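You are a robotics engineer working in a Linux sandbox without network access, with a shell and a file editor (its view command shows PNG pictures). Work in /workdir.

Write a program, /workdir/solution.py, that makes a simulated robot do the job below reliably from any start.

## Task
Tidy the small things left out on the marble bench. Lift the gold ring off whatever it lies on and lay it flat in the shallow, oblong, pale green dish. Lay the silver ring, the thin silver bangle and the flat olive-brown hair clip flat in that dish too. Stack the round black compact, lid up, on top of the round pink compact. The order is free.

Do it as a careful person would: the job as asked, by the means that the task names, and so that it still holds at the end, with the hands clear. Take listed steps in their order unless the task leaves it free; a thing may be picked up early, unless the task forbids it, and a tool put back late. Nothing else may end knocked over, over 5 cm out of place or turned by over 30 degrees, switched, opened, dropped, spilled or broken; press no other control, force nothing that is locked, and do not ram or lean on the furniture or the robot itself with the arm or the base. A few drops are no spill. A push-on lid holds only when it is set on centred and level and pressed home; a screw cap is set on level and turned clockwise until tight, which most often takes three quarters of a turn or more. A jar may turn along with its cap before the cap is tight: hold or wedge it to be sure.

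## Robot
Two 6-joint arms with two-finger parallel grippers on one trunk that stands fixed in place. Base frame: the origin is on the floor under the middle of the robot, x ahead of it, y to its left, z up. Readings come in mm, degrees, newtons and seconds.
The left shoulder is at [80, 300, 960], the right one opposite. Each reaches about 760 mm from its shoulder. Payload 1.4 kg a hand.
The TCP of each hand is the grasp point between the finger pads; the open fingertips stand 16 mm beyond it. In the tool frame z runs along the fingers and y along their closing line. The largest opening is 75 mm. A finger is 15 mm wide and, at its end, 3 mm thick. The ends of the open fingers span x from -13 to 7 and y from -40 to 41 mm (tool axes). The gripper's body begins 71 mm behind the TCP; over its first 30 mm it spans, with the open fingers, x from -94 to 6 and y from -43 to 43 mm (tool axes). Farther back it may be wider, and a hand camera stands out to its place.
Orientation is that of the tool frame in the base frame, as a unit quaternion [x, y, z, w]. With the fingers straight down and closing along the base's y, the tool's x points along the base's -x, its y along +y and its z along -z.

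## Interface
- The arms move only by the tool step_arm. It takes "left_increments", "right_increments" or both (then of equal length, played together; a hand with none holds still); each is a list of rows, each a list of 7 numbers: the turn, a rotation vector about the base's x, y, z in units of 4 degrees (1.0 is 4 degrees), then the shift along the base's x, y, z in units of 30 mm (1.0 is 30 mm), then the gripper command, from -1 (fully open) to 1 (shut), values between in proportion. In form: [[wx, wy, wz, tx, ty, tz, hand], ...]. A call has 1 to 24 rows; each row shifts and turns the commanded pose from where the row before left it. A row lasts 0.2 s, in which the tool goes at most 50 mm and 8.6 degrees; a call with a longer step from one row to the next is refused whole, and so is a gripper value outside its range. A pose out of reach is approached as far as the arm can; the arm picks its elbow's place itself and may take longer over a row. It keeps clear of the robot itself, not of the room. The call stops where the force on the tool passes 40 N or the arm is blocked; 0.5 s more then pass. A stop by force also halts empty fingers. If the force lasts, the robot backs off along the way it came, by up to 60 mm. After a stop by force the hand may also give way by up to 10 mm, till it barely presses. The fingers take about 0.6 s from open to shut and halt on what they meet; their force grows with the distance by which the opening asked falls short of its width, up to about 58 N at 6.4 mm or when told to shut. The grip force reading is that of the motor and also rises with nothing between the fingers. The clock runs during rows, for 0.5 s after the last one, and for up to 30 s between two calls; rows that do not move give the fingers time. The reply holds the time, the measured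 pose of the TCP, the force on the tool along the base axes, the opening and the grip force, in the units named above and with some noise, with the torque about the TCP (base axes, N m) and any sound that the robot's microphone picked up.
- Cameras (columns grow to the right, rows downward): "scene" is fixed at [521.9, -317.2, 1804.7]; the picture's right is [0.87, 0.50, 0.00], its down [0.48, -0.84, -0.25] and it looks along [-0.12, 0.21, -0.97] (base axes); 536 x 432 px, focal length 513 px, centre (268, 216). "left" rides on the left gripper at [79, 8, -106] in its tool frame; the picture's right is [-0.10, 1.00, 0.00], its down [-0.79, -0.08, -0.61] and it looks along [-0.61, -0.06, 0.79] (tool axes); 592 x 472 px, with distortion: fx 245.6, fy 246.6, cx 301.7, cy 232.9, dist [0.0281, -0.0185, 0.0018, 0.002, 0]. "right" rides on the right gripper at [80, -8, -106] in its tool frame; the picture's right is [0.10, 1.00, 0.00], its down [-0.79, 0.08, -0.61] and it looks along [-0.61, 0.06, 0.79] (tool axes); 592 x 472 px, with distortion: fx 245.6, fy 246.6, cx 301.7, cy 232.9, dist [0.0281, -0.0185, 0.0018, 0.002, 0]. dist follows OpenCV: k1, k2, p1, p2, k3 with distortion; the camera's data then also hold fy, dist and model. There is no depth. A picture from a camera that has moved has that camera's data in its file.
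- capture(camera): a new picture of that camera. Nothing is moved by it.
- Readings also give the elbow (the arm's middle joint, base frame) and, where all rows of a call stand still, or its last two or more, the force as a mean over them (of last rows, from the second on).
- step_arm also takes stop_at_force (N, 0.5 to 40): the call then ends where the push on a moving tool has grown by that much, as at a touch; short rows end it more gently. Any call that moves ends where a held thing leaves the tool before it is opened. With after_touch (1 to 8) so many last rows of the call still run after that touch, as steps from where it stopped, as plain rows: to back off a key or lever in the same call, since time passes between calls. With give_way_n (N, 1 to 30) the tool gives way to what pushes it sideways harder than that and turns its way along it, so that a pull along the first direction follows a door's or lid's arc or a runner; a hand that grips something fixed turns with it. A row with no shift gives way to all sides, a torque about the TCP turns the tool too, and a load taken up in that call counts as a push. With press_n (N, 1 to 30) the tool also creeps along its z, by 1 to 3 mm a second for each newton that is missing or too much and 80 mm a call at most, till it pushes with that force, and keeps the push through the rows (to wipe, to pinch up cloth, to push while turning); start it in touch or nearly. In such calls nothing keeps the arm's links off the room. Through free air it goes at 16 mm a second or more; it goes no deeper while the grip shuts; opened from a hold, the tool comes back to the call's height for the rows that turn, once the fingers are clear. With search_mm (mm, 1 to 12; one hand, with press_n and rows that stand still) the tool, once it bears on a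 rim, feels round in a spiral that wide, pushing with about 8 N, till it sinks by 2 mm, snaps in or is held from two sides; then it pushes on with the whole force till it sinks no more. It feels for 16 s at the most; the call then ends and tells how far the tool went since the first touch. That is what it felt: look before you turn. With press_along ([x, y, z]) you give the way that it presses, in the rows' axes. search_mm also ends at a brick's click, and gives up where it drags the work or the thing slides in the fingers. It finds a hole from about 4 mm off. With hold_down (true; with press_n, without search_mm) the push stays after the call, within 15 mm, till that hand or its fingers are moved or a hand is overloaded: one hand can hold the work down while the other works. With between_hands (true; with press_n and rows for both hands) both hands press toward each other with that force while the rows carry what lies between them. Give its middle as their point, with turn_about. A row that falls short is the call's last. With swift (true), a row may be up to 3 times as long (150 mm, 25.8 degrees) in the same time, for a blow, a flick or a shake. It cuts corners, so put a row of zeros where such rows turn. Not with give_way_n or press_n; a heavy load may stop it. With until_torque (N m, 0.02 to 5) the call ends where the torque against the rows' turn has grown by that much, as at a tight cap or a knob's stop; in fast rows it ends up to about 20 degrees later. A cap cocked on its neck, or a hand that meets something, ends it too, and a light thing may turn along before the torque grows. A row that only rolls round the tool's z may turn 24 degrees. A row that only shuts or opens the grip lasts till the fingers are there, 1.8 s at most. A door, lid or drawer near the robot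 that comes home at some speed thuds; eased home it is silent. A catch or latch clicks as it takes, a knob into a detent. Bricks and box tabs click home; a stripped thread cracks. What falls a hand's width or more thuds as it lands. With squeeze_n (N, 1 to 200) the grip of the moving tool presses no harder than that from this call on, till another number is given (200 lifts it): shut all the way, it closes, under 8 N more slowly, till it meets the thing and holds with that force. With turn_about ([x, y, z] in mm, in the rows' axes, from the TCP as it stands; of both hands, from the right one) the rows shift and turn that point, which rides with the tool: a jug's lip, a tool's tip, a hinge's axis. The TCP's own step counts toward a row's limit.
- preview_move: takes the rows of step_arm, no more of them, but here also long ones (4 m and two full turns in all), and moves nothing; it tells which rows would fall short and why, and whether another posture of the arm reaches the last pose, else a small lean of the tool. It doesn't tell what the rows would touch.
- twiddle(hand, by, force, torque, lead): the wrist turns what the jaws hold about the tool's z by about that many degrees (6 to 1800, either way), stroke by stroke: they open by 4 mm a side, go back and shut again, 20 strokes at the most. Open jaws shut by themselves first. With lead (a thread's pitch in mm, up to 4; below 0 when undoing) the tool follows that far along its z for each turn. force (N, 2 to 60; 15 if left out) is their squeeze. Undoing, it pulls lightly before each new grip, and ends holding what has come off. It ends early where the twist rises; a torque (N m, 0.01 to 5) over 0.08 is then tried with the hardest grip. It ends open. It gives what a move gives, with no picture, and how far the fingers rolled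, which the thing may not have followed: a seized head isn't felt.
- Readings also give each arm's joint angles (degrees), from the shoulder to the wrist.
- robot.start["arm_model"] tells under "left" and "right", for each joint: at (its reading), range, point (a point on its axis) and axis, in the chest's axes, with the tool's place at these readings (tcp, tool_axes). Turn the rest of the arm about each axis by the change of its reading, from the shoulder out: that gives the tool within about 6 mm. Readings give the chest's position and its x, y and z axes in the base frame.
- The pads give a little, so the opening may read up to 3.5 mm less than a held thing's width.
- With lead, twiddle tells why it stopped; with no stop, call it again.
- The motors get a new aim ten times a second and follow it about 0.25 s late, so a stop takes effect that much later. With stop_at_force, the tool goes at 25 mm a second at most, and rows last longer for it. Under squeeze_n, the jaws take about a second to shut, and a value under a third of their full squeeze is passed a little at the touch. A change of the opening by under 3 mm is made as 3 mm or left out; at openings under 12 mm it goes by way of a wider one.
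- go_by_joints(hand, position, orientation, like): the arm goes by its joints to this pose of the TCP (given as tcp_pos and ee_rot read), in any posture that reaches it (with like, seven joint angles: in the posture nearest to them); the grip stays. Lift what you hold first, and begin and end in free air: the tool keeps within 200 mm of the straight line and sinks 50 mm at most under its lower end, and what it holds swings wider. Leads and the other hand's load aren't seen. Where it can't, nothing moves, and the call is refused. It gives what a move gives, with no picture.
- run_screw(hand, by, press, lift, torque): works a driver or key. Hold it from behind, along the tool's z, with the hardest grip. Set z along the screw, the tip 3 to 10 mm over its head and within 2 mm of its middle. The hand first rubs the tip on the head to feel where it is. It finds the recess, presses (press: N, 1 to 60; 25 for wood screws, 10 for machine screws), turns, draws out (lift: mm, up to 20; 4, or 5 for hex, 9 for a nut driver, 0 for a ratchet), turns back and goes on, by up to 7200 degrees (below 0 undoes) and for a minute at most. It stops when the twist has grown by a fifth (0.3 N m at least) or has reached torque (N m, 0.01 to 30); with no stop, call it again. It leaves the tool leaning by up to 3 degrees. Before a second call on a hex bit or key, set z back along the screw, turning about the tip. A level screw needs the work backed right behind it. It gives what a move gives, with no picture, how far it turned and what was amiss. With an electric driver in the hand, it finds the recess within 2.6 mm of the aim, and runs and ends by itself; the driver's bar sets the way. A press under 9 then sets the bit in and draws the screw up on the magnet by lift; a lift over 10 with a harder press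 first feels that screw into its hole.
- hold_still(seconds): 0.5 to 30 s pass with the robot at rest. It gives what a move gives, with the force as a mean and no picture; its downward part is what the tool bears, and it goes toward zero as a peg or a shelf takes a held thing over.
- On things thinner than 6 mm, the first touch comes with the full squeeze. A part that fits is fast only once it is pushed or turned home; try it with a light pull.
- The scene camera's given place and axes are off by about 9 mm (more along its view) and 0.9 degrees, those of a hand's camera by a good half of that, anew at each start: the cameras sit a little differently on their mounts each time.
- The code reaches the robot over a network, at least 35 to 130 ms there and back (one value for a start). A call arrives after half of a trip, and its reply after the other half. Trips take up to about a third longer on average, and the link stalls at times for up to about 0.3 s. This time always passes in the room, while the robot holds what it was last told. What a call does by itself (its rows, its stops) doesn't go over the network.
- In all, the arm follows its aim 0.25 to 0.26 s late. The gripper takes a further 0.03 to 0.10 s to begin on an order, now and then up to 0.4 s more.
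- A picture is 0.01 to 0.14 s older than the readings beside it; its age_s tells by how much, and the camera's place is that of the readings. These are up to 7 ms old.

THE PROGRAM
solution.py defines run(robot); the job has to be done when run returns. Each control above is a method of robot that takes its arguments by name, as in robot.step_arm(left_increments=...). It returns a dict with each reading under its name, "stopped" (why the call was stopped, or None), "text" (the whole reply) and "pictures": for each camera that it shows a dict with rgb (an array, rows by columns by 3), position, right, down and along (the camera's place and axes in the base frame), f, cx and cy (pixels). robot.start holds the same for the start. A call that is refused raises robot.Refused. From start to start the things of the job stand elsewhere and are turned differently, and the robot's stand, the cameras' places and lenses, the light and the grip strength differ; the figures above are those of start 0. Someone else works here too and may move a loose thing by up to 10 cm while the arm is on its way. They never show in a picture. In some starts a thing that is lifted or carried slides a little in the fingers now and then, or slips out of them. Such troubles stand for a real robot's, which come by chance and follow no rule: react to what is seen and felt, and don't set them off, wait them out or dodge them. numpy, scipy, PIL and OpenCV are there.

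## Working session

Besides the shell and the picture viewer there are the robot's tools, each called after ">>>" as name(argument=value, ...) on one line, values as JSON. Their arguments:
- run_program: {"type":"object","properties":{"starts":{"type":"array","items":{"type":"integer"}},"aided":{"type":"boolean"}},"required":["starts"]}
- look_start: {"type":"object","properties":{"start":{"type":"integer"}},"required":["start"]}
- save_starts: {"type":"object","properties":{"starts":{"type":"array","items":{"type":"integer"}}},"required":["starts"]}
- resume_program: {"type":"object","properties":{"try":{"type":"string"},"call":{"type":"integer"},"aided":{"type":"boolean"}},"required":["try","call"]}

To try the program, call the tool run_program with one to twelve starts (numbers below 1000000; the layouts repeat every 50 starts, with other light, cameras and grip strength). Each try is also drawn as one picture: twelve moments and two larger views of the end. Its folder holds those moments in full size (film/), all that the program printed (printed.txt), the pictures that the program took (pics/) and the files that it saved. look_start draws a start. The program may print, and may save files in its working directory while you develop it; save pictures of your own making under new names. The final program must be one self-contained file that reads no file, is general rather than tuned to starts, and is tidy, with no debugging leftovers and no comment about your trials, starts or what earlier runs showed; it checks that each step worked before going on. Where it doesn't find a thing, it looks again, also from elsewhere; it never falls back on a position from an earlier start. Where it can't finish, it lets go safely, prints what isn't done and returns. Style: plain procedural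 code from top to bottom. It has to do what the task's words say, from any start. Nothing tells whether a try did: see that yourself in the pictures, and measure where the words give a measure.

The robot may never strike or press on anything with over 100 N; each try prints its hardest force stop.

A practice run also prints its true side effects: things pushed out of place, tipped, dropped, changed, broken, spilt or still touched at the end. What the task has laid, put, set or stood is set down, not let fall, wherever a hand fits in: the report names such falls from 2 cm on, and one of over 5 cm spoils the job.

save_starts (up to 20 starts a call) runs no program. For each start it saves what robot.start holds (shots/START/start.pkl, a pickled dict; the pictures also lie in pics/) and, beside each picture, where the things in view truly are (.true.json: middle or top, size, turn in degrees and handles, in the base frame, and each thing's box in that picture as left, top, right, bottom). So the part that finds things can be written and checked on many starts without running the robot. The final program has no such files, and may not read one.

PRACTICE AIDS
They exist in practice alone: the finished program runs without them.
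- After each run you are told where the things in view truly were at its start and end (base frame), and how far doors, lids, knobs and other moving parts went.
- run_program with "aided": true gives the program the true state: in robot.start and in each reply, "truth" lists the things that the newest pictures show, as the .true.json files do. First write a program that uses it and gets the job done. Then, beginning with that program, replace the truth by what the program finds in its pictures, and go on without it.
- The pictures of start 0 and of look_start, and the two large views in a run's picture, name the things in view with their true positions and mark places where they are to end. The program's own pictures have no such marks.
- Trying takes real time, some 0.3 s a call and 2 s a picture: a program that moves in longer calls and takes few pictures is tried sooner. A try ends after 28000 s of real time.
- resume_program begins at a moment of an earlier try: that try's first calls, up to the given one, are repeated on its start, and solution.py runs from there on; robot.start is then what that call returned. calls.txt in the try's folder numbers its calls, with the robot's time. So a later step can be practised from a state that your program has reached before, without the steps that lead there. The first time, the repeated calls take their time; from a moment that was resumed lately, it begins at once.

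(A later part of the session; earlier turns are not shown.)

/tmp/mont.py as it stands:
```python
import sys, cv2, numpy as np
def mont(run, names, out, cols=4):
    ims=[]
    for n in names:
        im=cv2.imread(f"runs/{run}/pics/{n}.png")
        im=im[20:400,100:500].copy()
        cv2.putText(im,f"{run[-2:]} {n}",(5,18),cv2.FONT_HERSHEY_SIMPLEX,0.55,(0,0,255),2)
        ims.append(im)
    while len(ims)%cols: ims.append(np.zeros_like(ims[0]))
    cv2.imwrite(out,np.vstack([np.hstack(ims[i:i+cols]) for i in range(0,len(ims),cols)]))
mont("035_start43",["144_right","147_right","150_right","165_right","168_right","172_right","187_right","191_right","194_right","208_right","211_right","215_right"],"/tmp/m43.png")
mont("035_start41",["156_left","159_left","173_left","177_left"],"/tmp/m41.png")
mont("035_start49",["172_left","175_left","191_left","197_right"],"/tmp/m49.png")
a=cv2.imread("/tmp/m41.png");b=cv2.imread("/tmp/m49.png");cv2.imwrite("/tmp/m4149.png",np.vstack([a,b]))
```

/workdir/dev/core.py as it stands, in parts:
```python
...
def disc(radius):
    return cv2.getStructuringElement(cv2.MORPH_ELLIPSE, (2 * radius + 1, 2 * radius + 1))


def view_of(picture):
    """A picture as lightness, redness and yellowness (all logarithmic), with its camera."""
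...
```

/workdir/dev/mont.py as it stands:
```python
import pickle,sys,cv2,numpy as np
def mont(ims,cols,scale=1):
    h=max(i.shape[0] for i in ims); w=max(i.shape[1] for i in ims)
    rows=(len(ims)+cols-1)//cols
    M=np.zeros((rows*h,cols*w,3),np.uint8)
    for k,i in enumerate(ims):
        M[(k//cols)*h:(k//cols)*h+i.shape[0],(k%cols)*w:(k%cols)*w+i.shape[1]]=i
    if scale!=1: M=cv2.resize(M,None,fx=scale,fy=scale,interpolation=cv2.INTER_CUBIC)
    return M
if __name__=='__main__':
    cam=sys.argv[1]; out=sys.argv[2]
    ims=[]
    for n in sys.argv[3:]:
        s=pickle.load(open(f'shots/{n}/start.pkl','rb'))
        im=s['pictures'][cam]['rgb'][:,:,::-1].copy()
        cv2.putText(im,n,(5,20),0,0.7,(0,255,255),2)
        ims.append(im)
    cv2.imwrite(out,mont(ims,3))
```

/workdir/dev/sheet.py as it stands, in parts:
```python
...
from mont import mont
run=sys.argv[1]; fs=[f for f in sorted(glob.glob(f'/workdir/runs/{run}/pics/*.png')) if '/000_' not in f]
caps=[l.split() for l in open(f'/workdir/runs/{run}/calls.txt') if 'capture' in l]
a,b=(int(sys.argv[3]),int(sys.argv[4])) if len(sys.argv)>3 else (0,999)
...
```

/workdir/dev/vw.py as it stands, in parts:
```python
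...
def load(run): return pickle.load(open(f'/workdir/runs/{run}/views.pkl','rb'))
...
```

```bash
cd /workdir && md5sum solution.py
python3 - <<'EOF'
import glob,cv2,os,sys
sys.path.insert(0,'dev')
from mont import mont
ims=[]
for r in sorted(glob.glob('runs/04[13]_start*')):
    fs=[f for f in sorted(glob.glob(r+'/pics/*.png')) if '/000_' not in f]
    print(os.path.basename(r),len(fs),''.join(os.path.basename(f)[4] for f in fs))
    im=cv2.resize(cv2.imread(fs[-1])[:300,96:496],(300,225),interpolation=cv2.INTER_AREA)
    cv2.putText(im,r.split('start')[1],(3,15),0,.55,(0,0,255),2); ims.append(im)
cv2.imwrite('v/a.png',mont(ims,5))
EOF
```

```text
2bf09e1ba2de624f9ba40c34abd2d626  solution.py
041_start20043 27 sllrrrrrrllllrrrrrrrrllllll
041_start20149 28 sllrrrrrrrllllrrrrrrrrllllll
041_start20241 27 sllrrrrrrllllrrrrrrrrllllll
041_start20326 27 sllrrrrrrllllrrrrrrrrllllrr
041_start20412 27 sllrrrrrrllllrrrrrrrrllllll
041_start20519 31 sllrrrrrrllllllllllllllllllllll
041_start20637 27 sllrrrrrrllllrrrrllllllllll
041_start20704 28 sllrrrrrrllllrrrrlllllllllll
041_start20810 27 sllrrrrrrllllrrrrrrrrllllrr
041_start20917 27 sllrrrrrrllllrrrrrrrrllllll
041_start21047 27 sllrrrrrrllllrrrrrrrrllllll
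041_start21124 33 sllrrrrrrllllrrrrrrrrllllllllllll
043_start31201 29 sllrrrsrrrrllllrrrrrrrrllllrr
043_start31355 30 sllrrrrrrllllrrrrlllllllllllll
043_start31408 34 sllrrrrrrrllllrrrrrrrrllllllllllll
043_start31563 27 sllrrrrrrllllrrrrllllllllll
043_start31615 29 sllrrrrrrllllrrrrrrrrllllllll
043_start31772 27 sllrrrrrrllllrrrrllllllllll
043_start31829 30 sllrrrrrrlllllllrrrrrrrrllllll
043_start31980 30 sllrrrrrrlllllllrrrrrrrrllllrr
043_start32034 30 sllrrrrrrlllllllllllllllllllll
043_start32188 27 sllrrrrrrllllrrrrrrrrllllll
043_start32245 27 sllrrrrrrllllrrrrllllllllll
043_start32398 30 sllrrrrrrlllllllrrrrrrrrllllll
```

View /workdir/v/a.png

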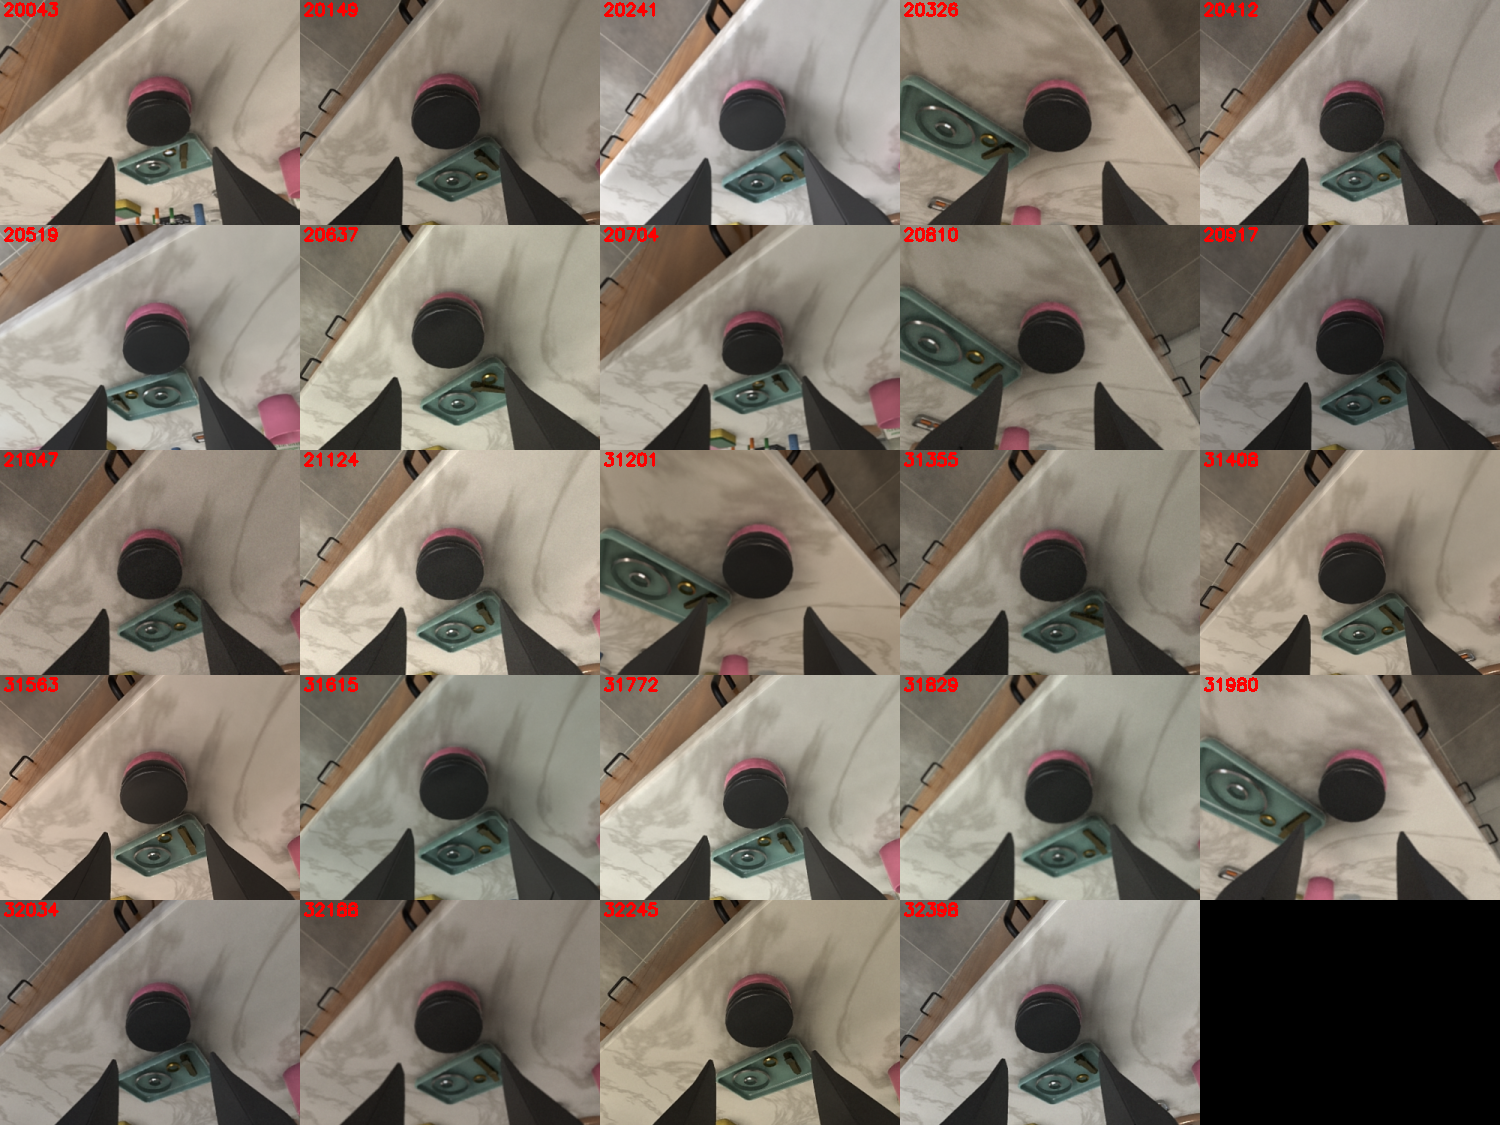

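```bash
cd /workdir && cat > dev/strip.py <<'EOF'
# rows of a run's own pictures: strip.py out.png RUN:a:b ...
import sys,glob,cv2,os,numpy as np
rows=[]
for arg in sys.argv[2:]:
    run,a,b=arg.split(':'); fs=[f for f in sorted(glob.glob(f'/workdir/runs/{run}/pics/*.png')) if '/000_' not in f]
    caps=[l.split() for l in open(f'/workdir/runs/{run}/calls.txt') if 'capture' in l]; row=np.zeros((190,8*240,3),np.uint8)
    for j,k in enumerate(range(int(a),min(int(b),len(fs)))):
        im=cv2.imread(fs[k]); im=im if 'scene' in fs[k] else im[:330,88:504]
        im=cv2.resize(im,(240,190),interpolation=cv2.INTER_AREA); cv2.putText(im,f'{run[9:]} {k} c{caps[k][0]}',(3,14),0,.5,(0,0,255),2); row[:,j*240:j*240+240]=im
    rows.append(row)
cv2.imwrite(sys.argv[1],np.vstack(rows))
EOF
python3 dev/strip.py v/a.png 043_start31408:3:11 043_start31408:22:30 043_start31829:9:17 043_start31980:9:17 043_start32398:9:17 043_start32034:9:17
python3 dev/strip.py v/b.png 043_start31201:3:11 043_start31355:17:25 043_start31355:23:31 043_start31615:21:29 041_start20149:3:11 041_start20704:17:25
```

```text
(no output)
```

View /workdir/v/a.png

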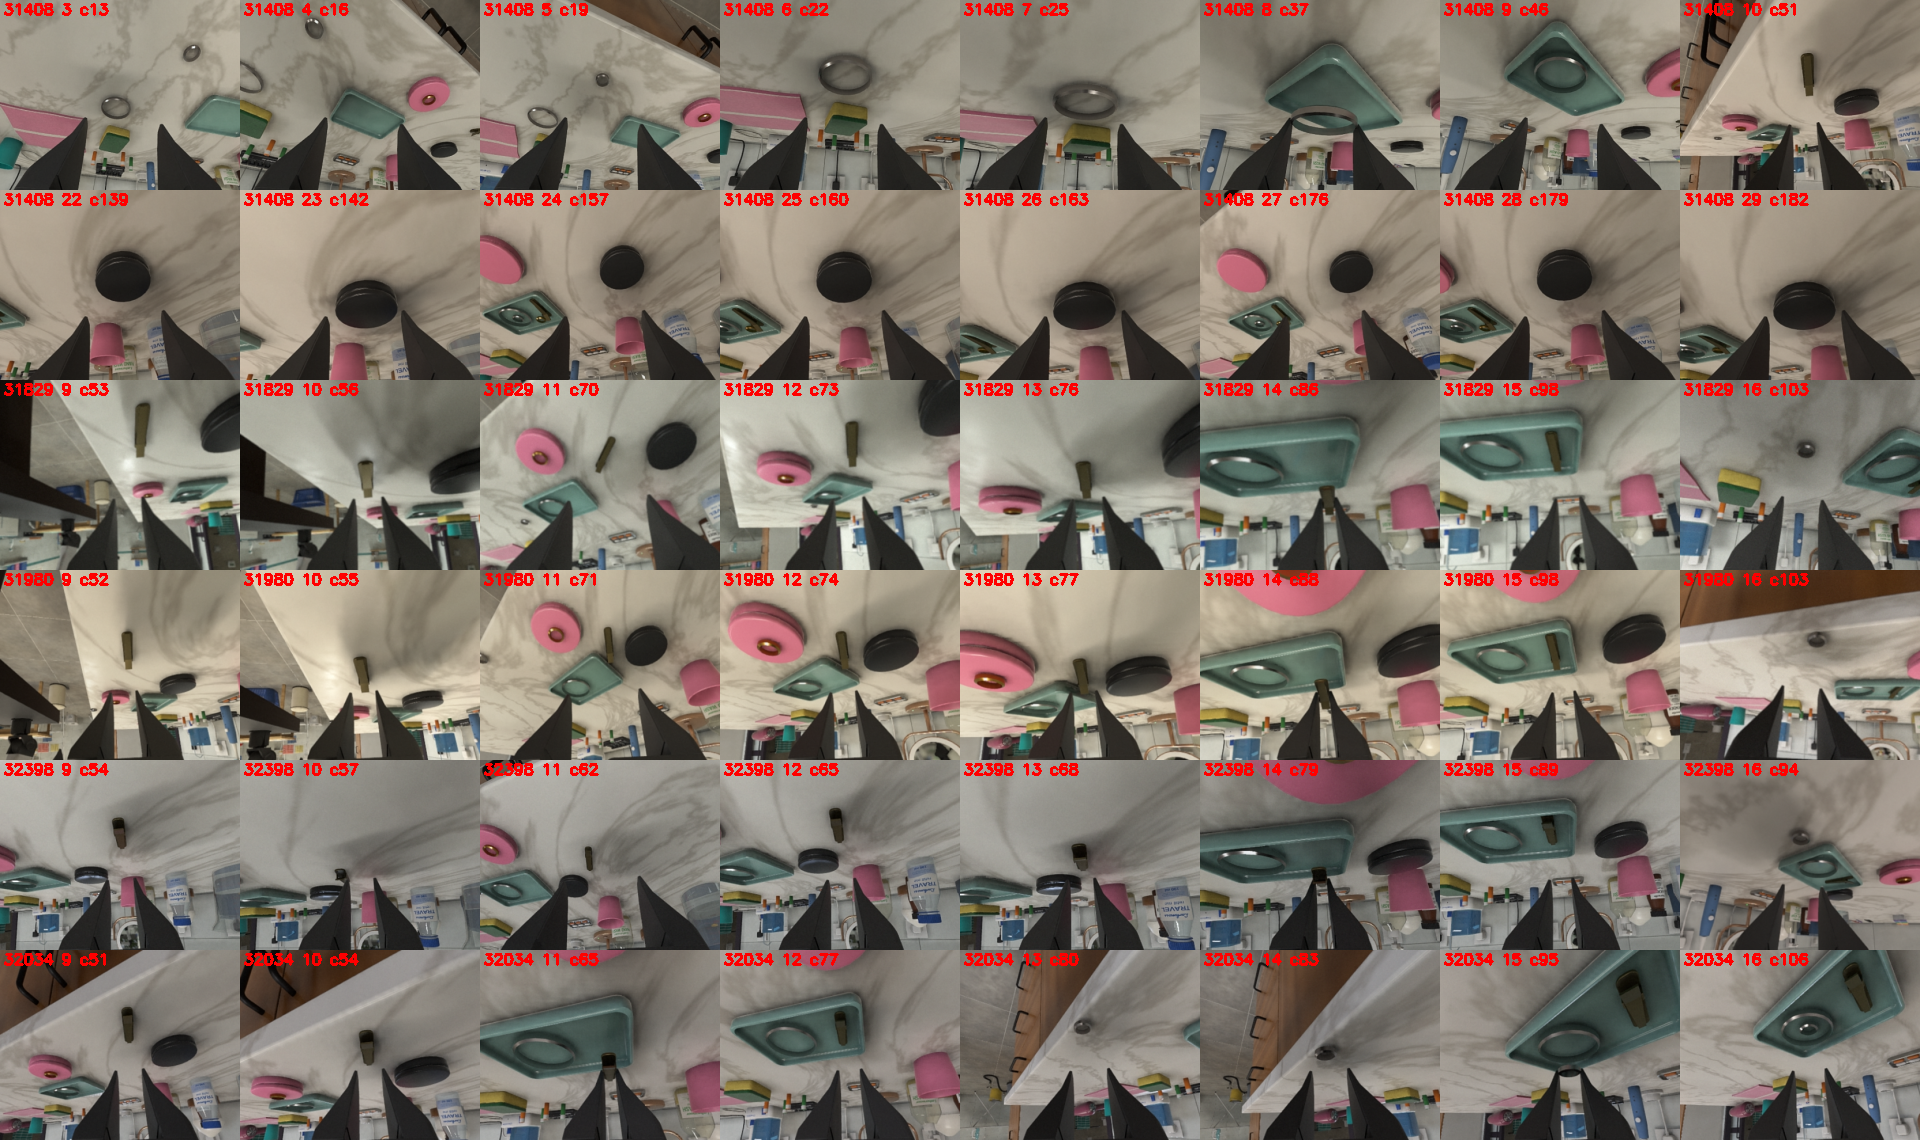

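View /workdir/v/b.png

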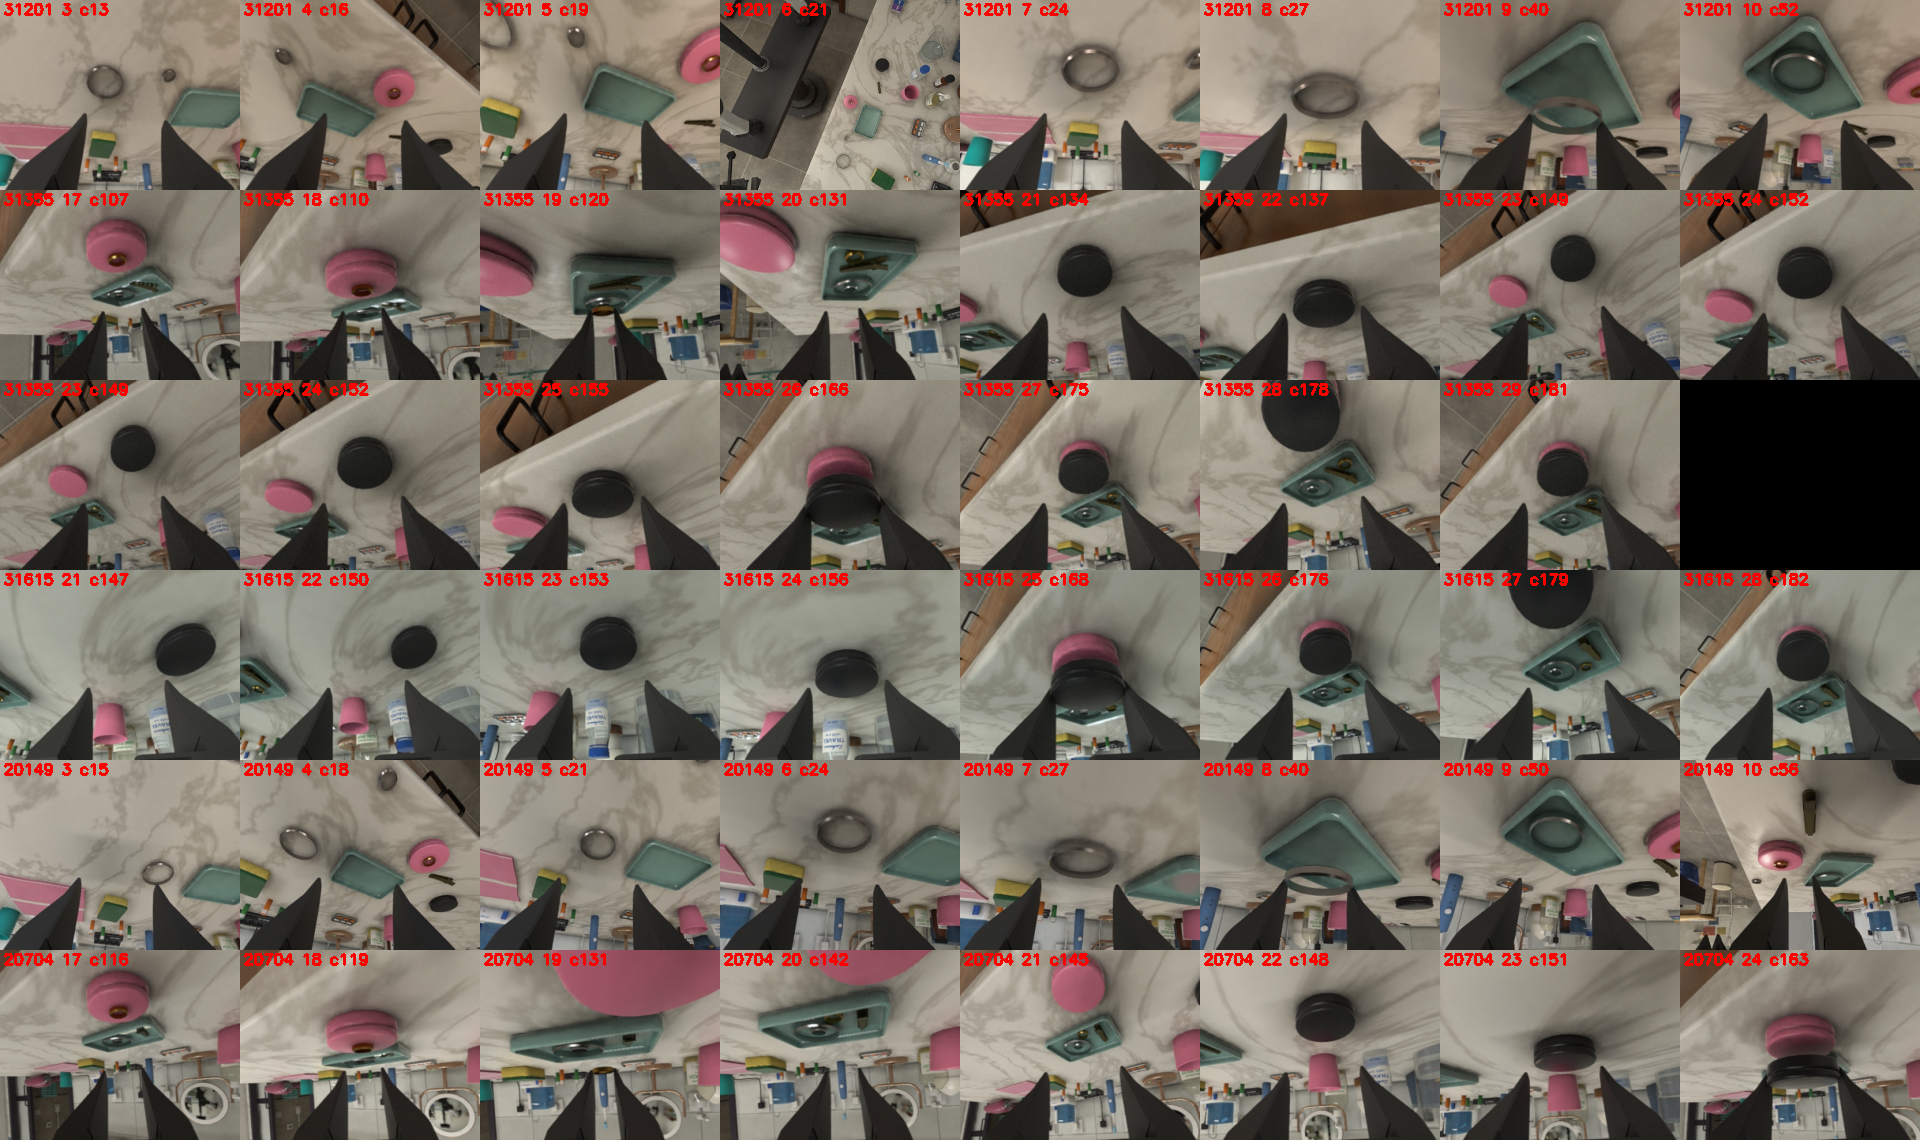

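```bash
cd /workdir && python3 dev/strip.py v/a.png 043_start32034:16:24 043_start32034:23:31; for x in "043_start31355 137 149" "043_start31408 142 176" "043_start31829 56 70" "043_start31980 55 71"; do set -- $x; echo $1; sed -n "$2,$3p" runs/$1/calls.txt | awk '{printf "%s:%.1f%s ", $1, $2-p, substr($4,1,1); p=$2}'; echo; done
python3 - <<'EOF'
import glob,json,cv2,numpy as np,sys
sys.path.insert(0,'/workdir/dev')
from core import *
def black_at(run,k):
    f=[f for f in sorted(glob.glob(f'/workdir/runs/{run}/pics/*.png')) if '/000_' not in f][k]
    j=json.load(open(f[:-4]+'.json')); rgb=cv2.imread(f)[:,:,::-1]; v=view_of({**j,'rgb':rgb})
    m=cv2.morphologyEx((v.grey[:200]<0.45*np.median(v.grey[:200])).astype(np.uint8),cv2.MORPH_OPEN,disc(12))
    n,l,s,c=cv2.connectedComponentsWithStats(m); i=1+np.argmin(np.hypot(*(c[1:]-[300,130]).T))
    ray=v.axes@np.r_[(c[i]-v.centre)/v.focal,1]; return (v.place+ray*(860-v.place[2])/ray[2]).round()
for run,ks in (('043_start31355',(21,24)),('043_start31408',(22,25,28))): print(run,[black_at(run,k)[:2] for k in ks])
EOF
```

```text
043_start31355
137:226.5c 138:2.1s 139:1.6s 140:1.6s 141:1.5s 142:1.0s 143:2.0s 144:3.1s 145:1.6s 146:1.3s 147:1.6s 148:1.1h 149:0.0c 
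043_start31408
142:236.4c 143:1.8s 144:1.5s 145:1.6s 146:1.6s 147:1.6s 148:1.4s 149:1.2s 150:2.0s 151:1.0s 152:3.2s 153:1.4s 154:1.4s 155:1.7s 156:1.1h 157:0.1c 158:2.2s 159:1.1h 160:0.1c 161:2.0s 162:1.1h 163:0.1c 164:2.2s 165:1.6s 166:1.6s 167:1.4s 168:1.2s 169:2.0s 170:1.0s 171:2.2s 172:2.1s 173:1.4s 174:1.6s 175:1.1h 176:0.1c 
043_start31829
56:104.7c 57:1.9s 58:1.6s 59:1.5s 60:1.4s 61:1.4s 62:0.8s 63:1.6s 64:2.0s 65:3.5s 66:1.6s 67:1.5s 68:2.4s 69:1.1h 70:0.1c 
043_start31980
55:102.0c 56:1.9s 57:1.0s 58:1.9s 59:1.4s 60:1.4s 61:1.5s 62:0.8s 63:1.9s 64:2.0s 65:2.7s 66:2.5s 67:1.6s 68:1.4s 69:2.5s 70:1.1h 71:0.2c 
043_start31355 [array([436., 255.]), array([442., 170.])]
043_start31408 [array([566., 234.]), array([540., 200.]), array([534., 184.])]
```

View /workdir/v/a.png

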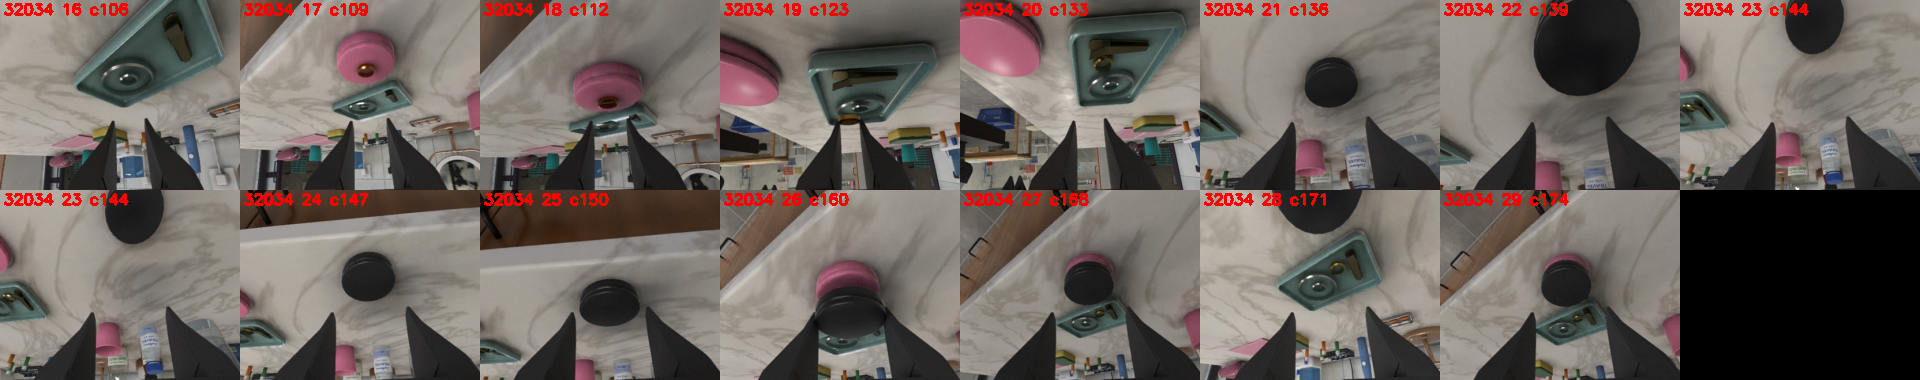

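```bash
cd /workdir && md5sum solution.py bak/final.py runs/04[13]_start*/solution.py | awk '{print $1}' | sort | uniq -c; grep -n "^import\|^from" solution.py; grep -c "print(" solution.py; grep -niE "open\(|pickle|truth|imwrite|trial|debug|start [0-9]" solution.py; python3 -c "import ast;ast.parse(open('solution.py').read());print('parses')"
```

```text
     26 2bf09e1ba2de624f9ba40c34abd2d626
10:from types import SimpleNamespace
12:import cv2
13:import numpy as np
14:from scipy.spatial.transform import Rotation
2
parses
```

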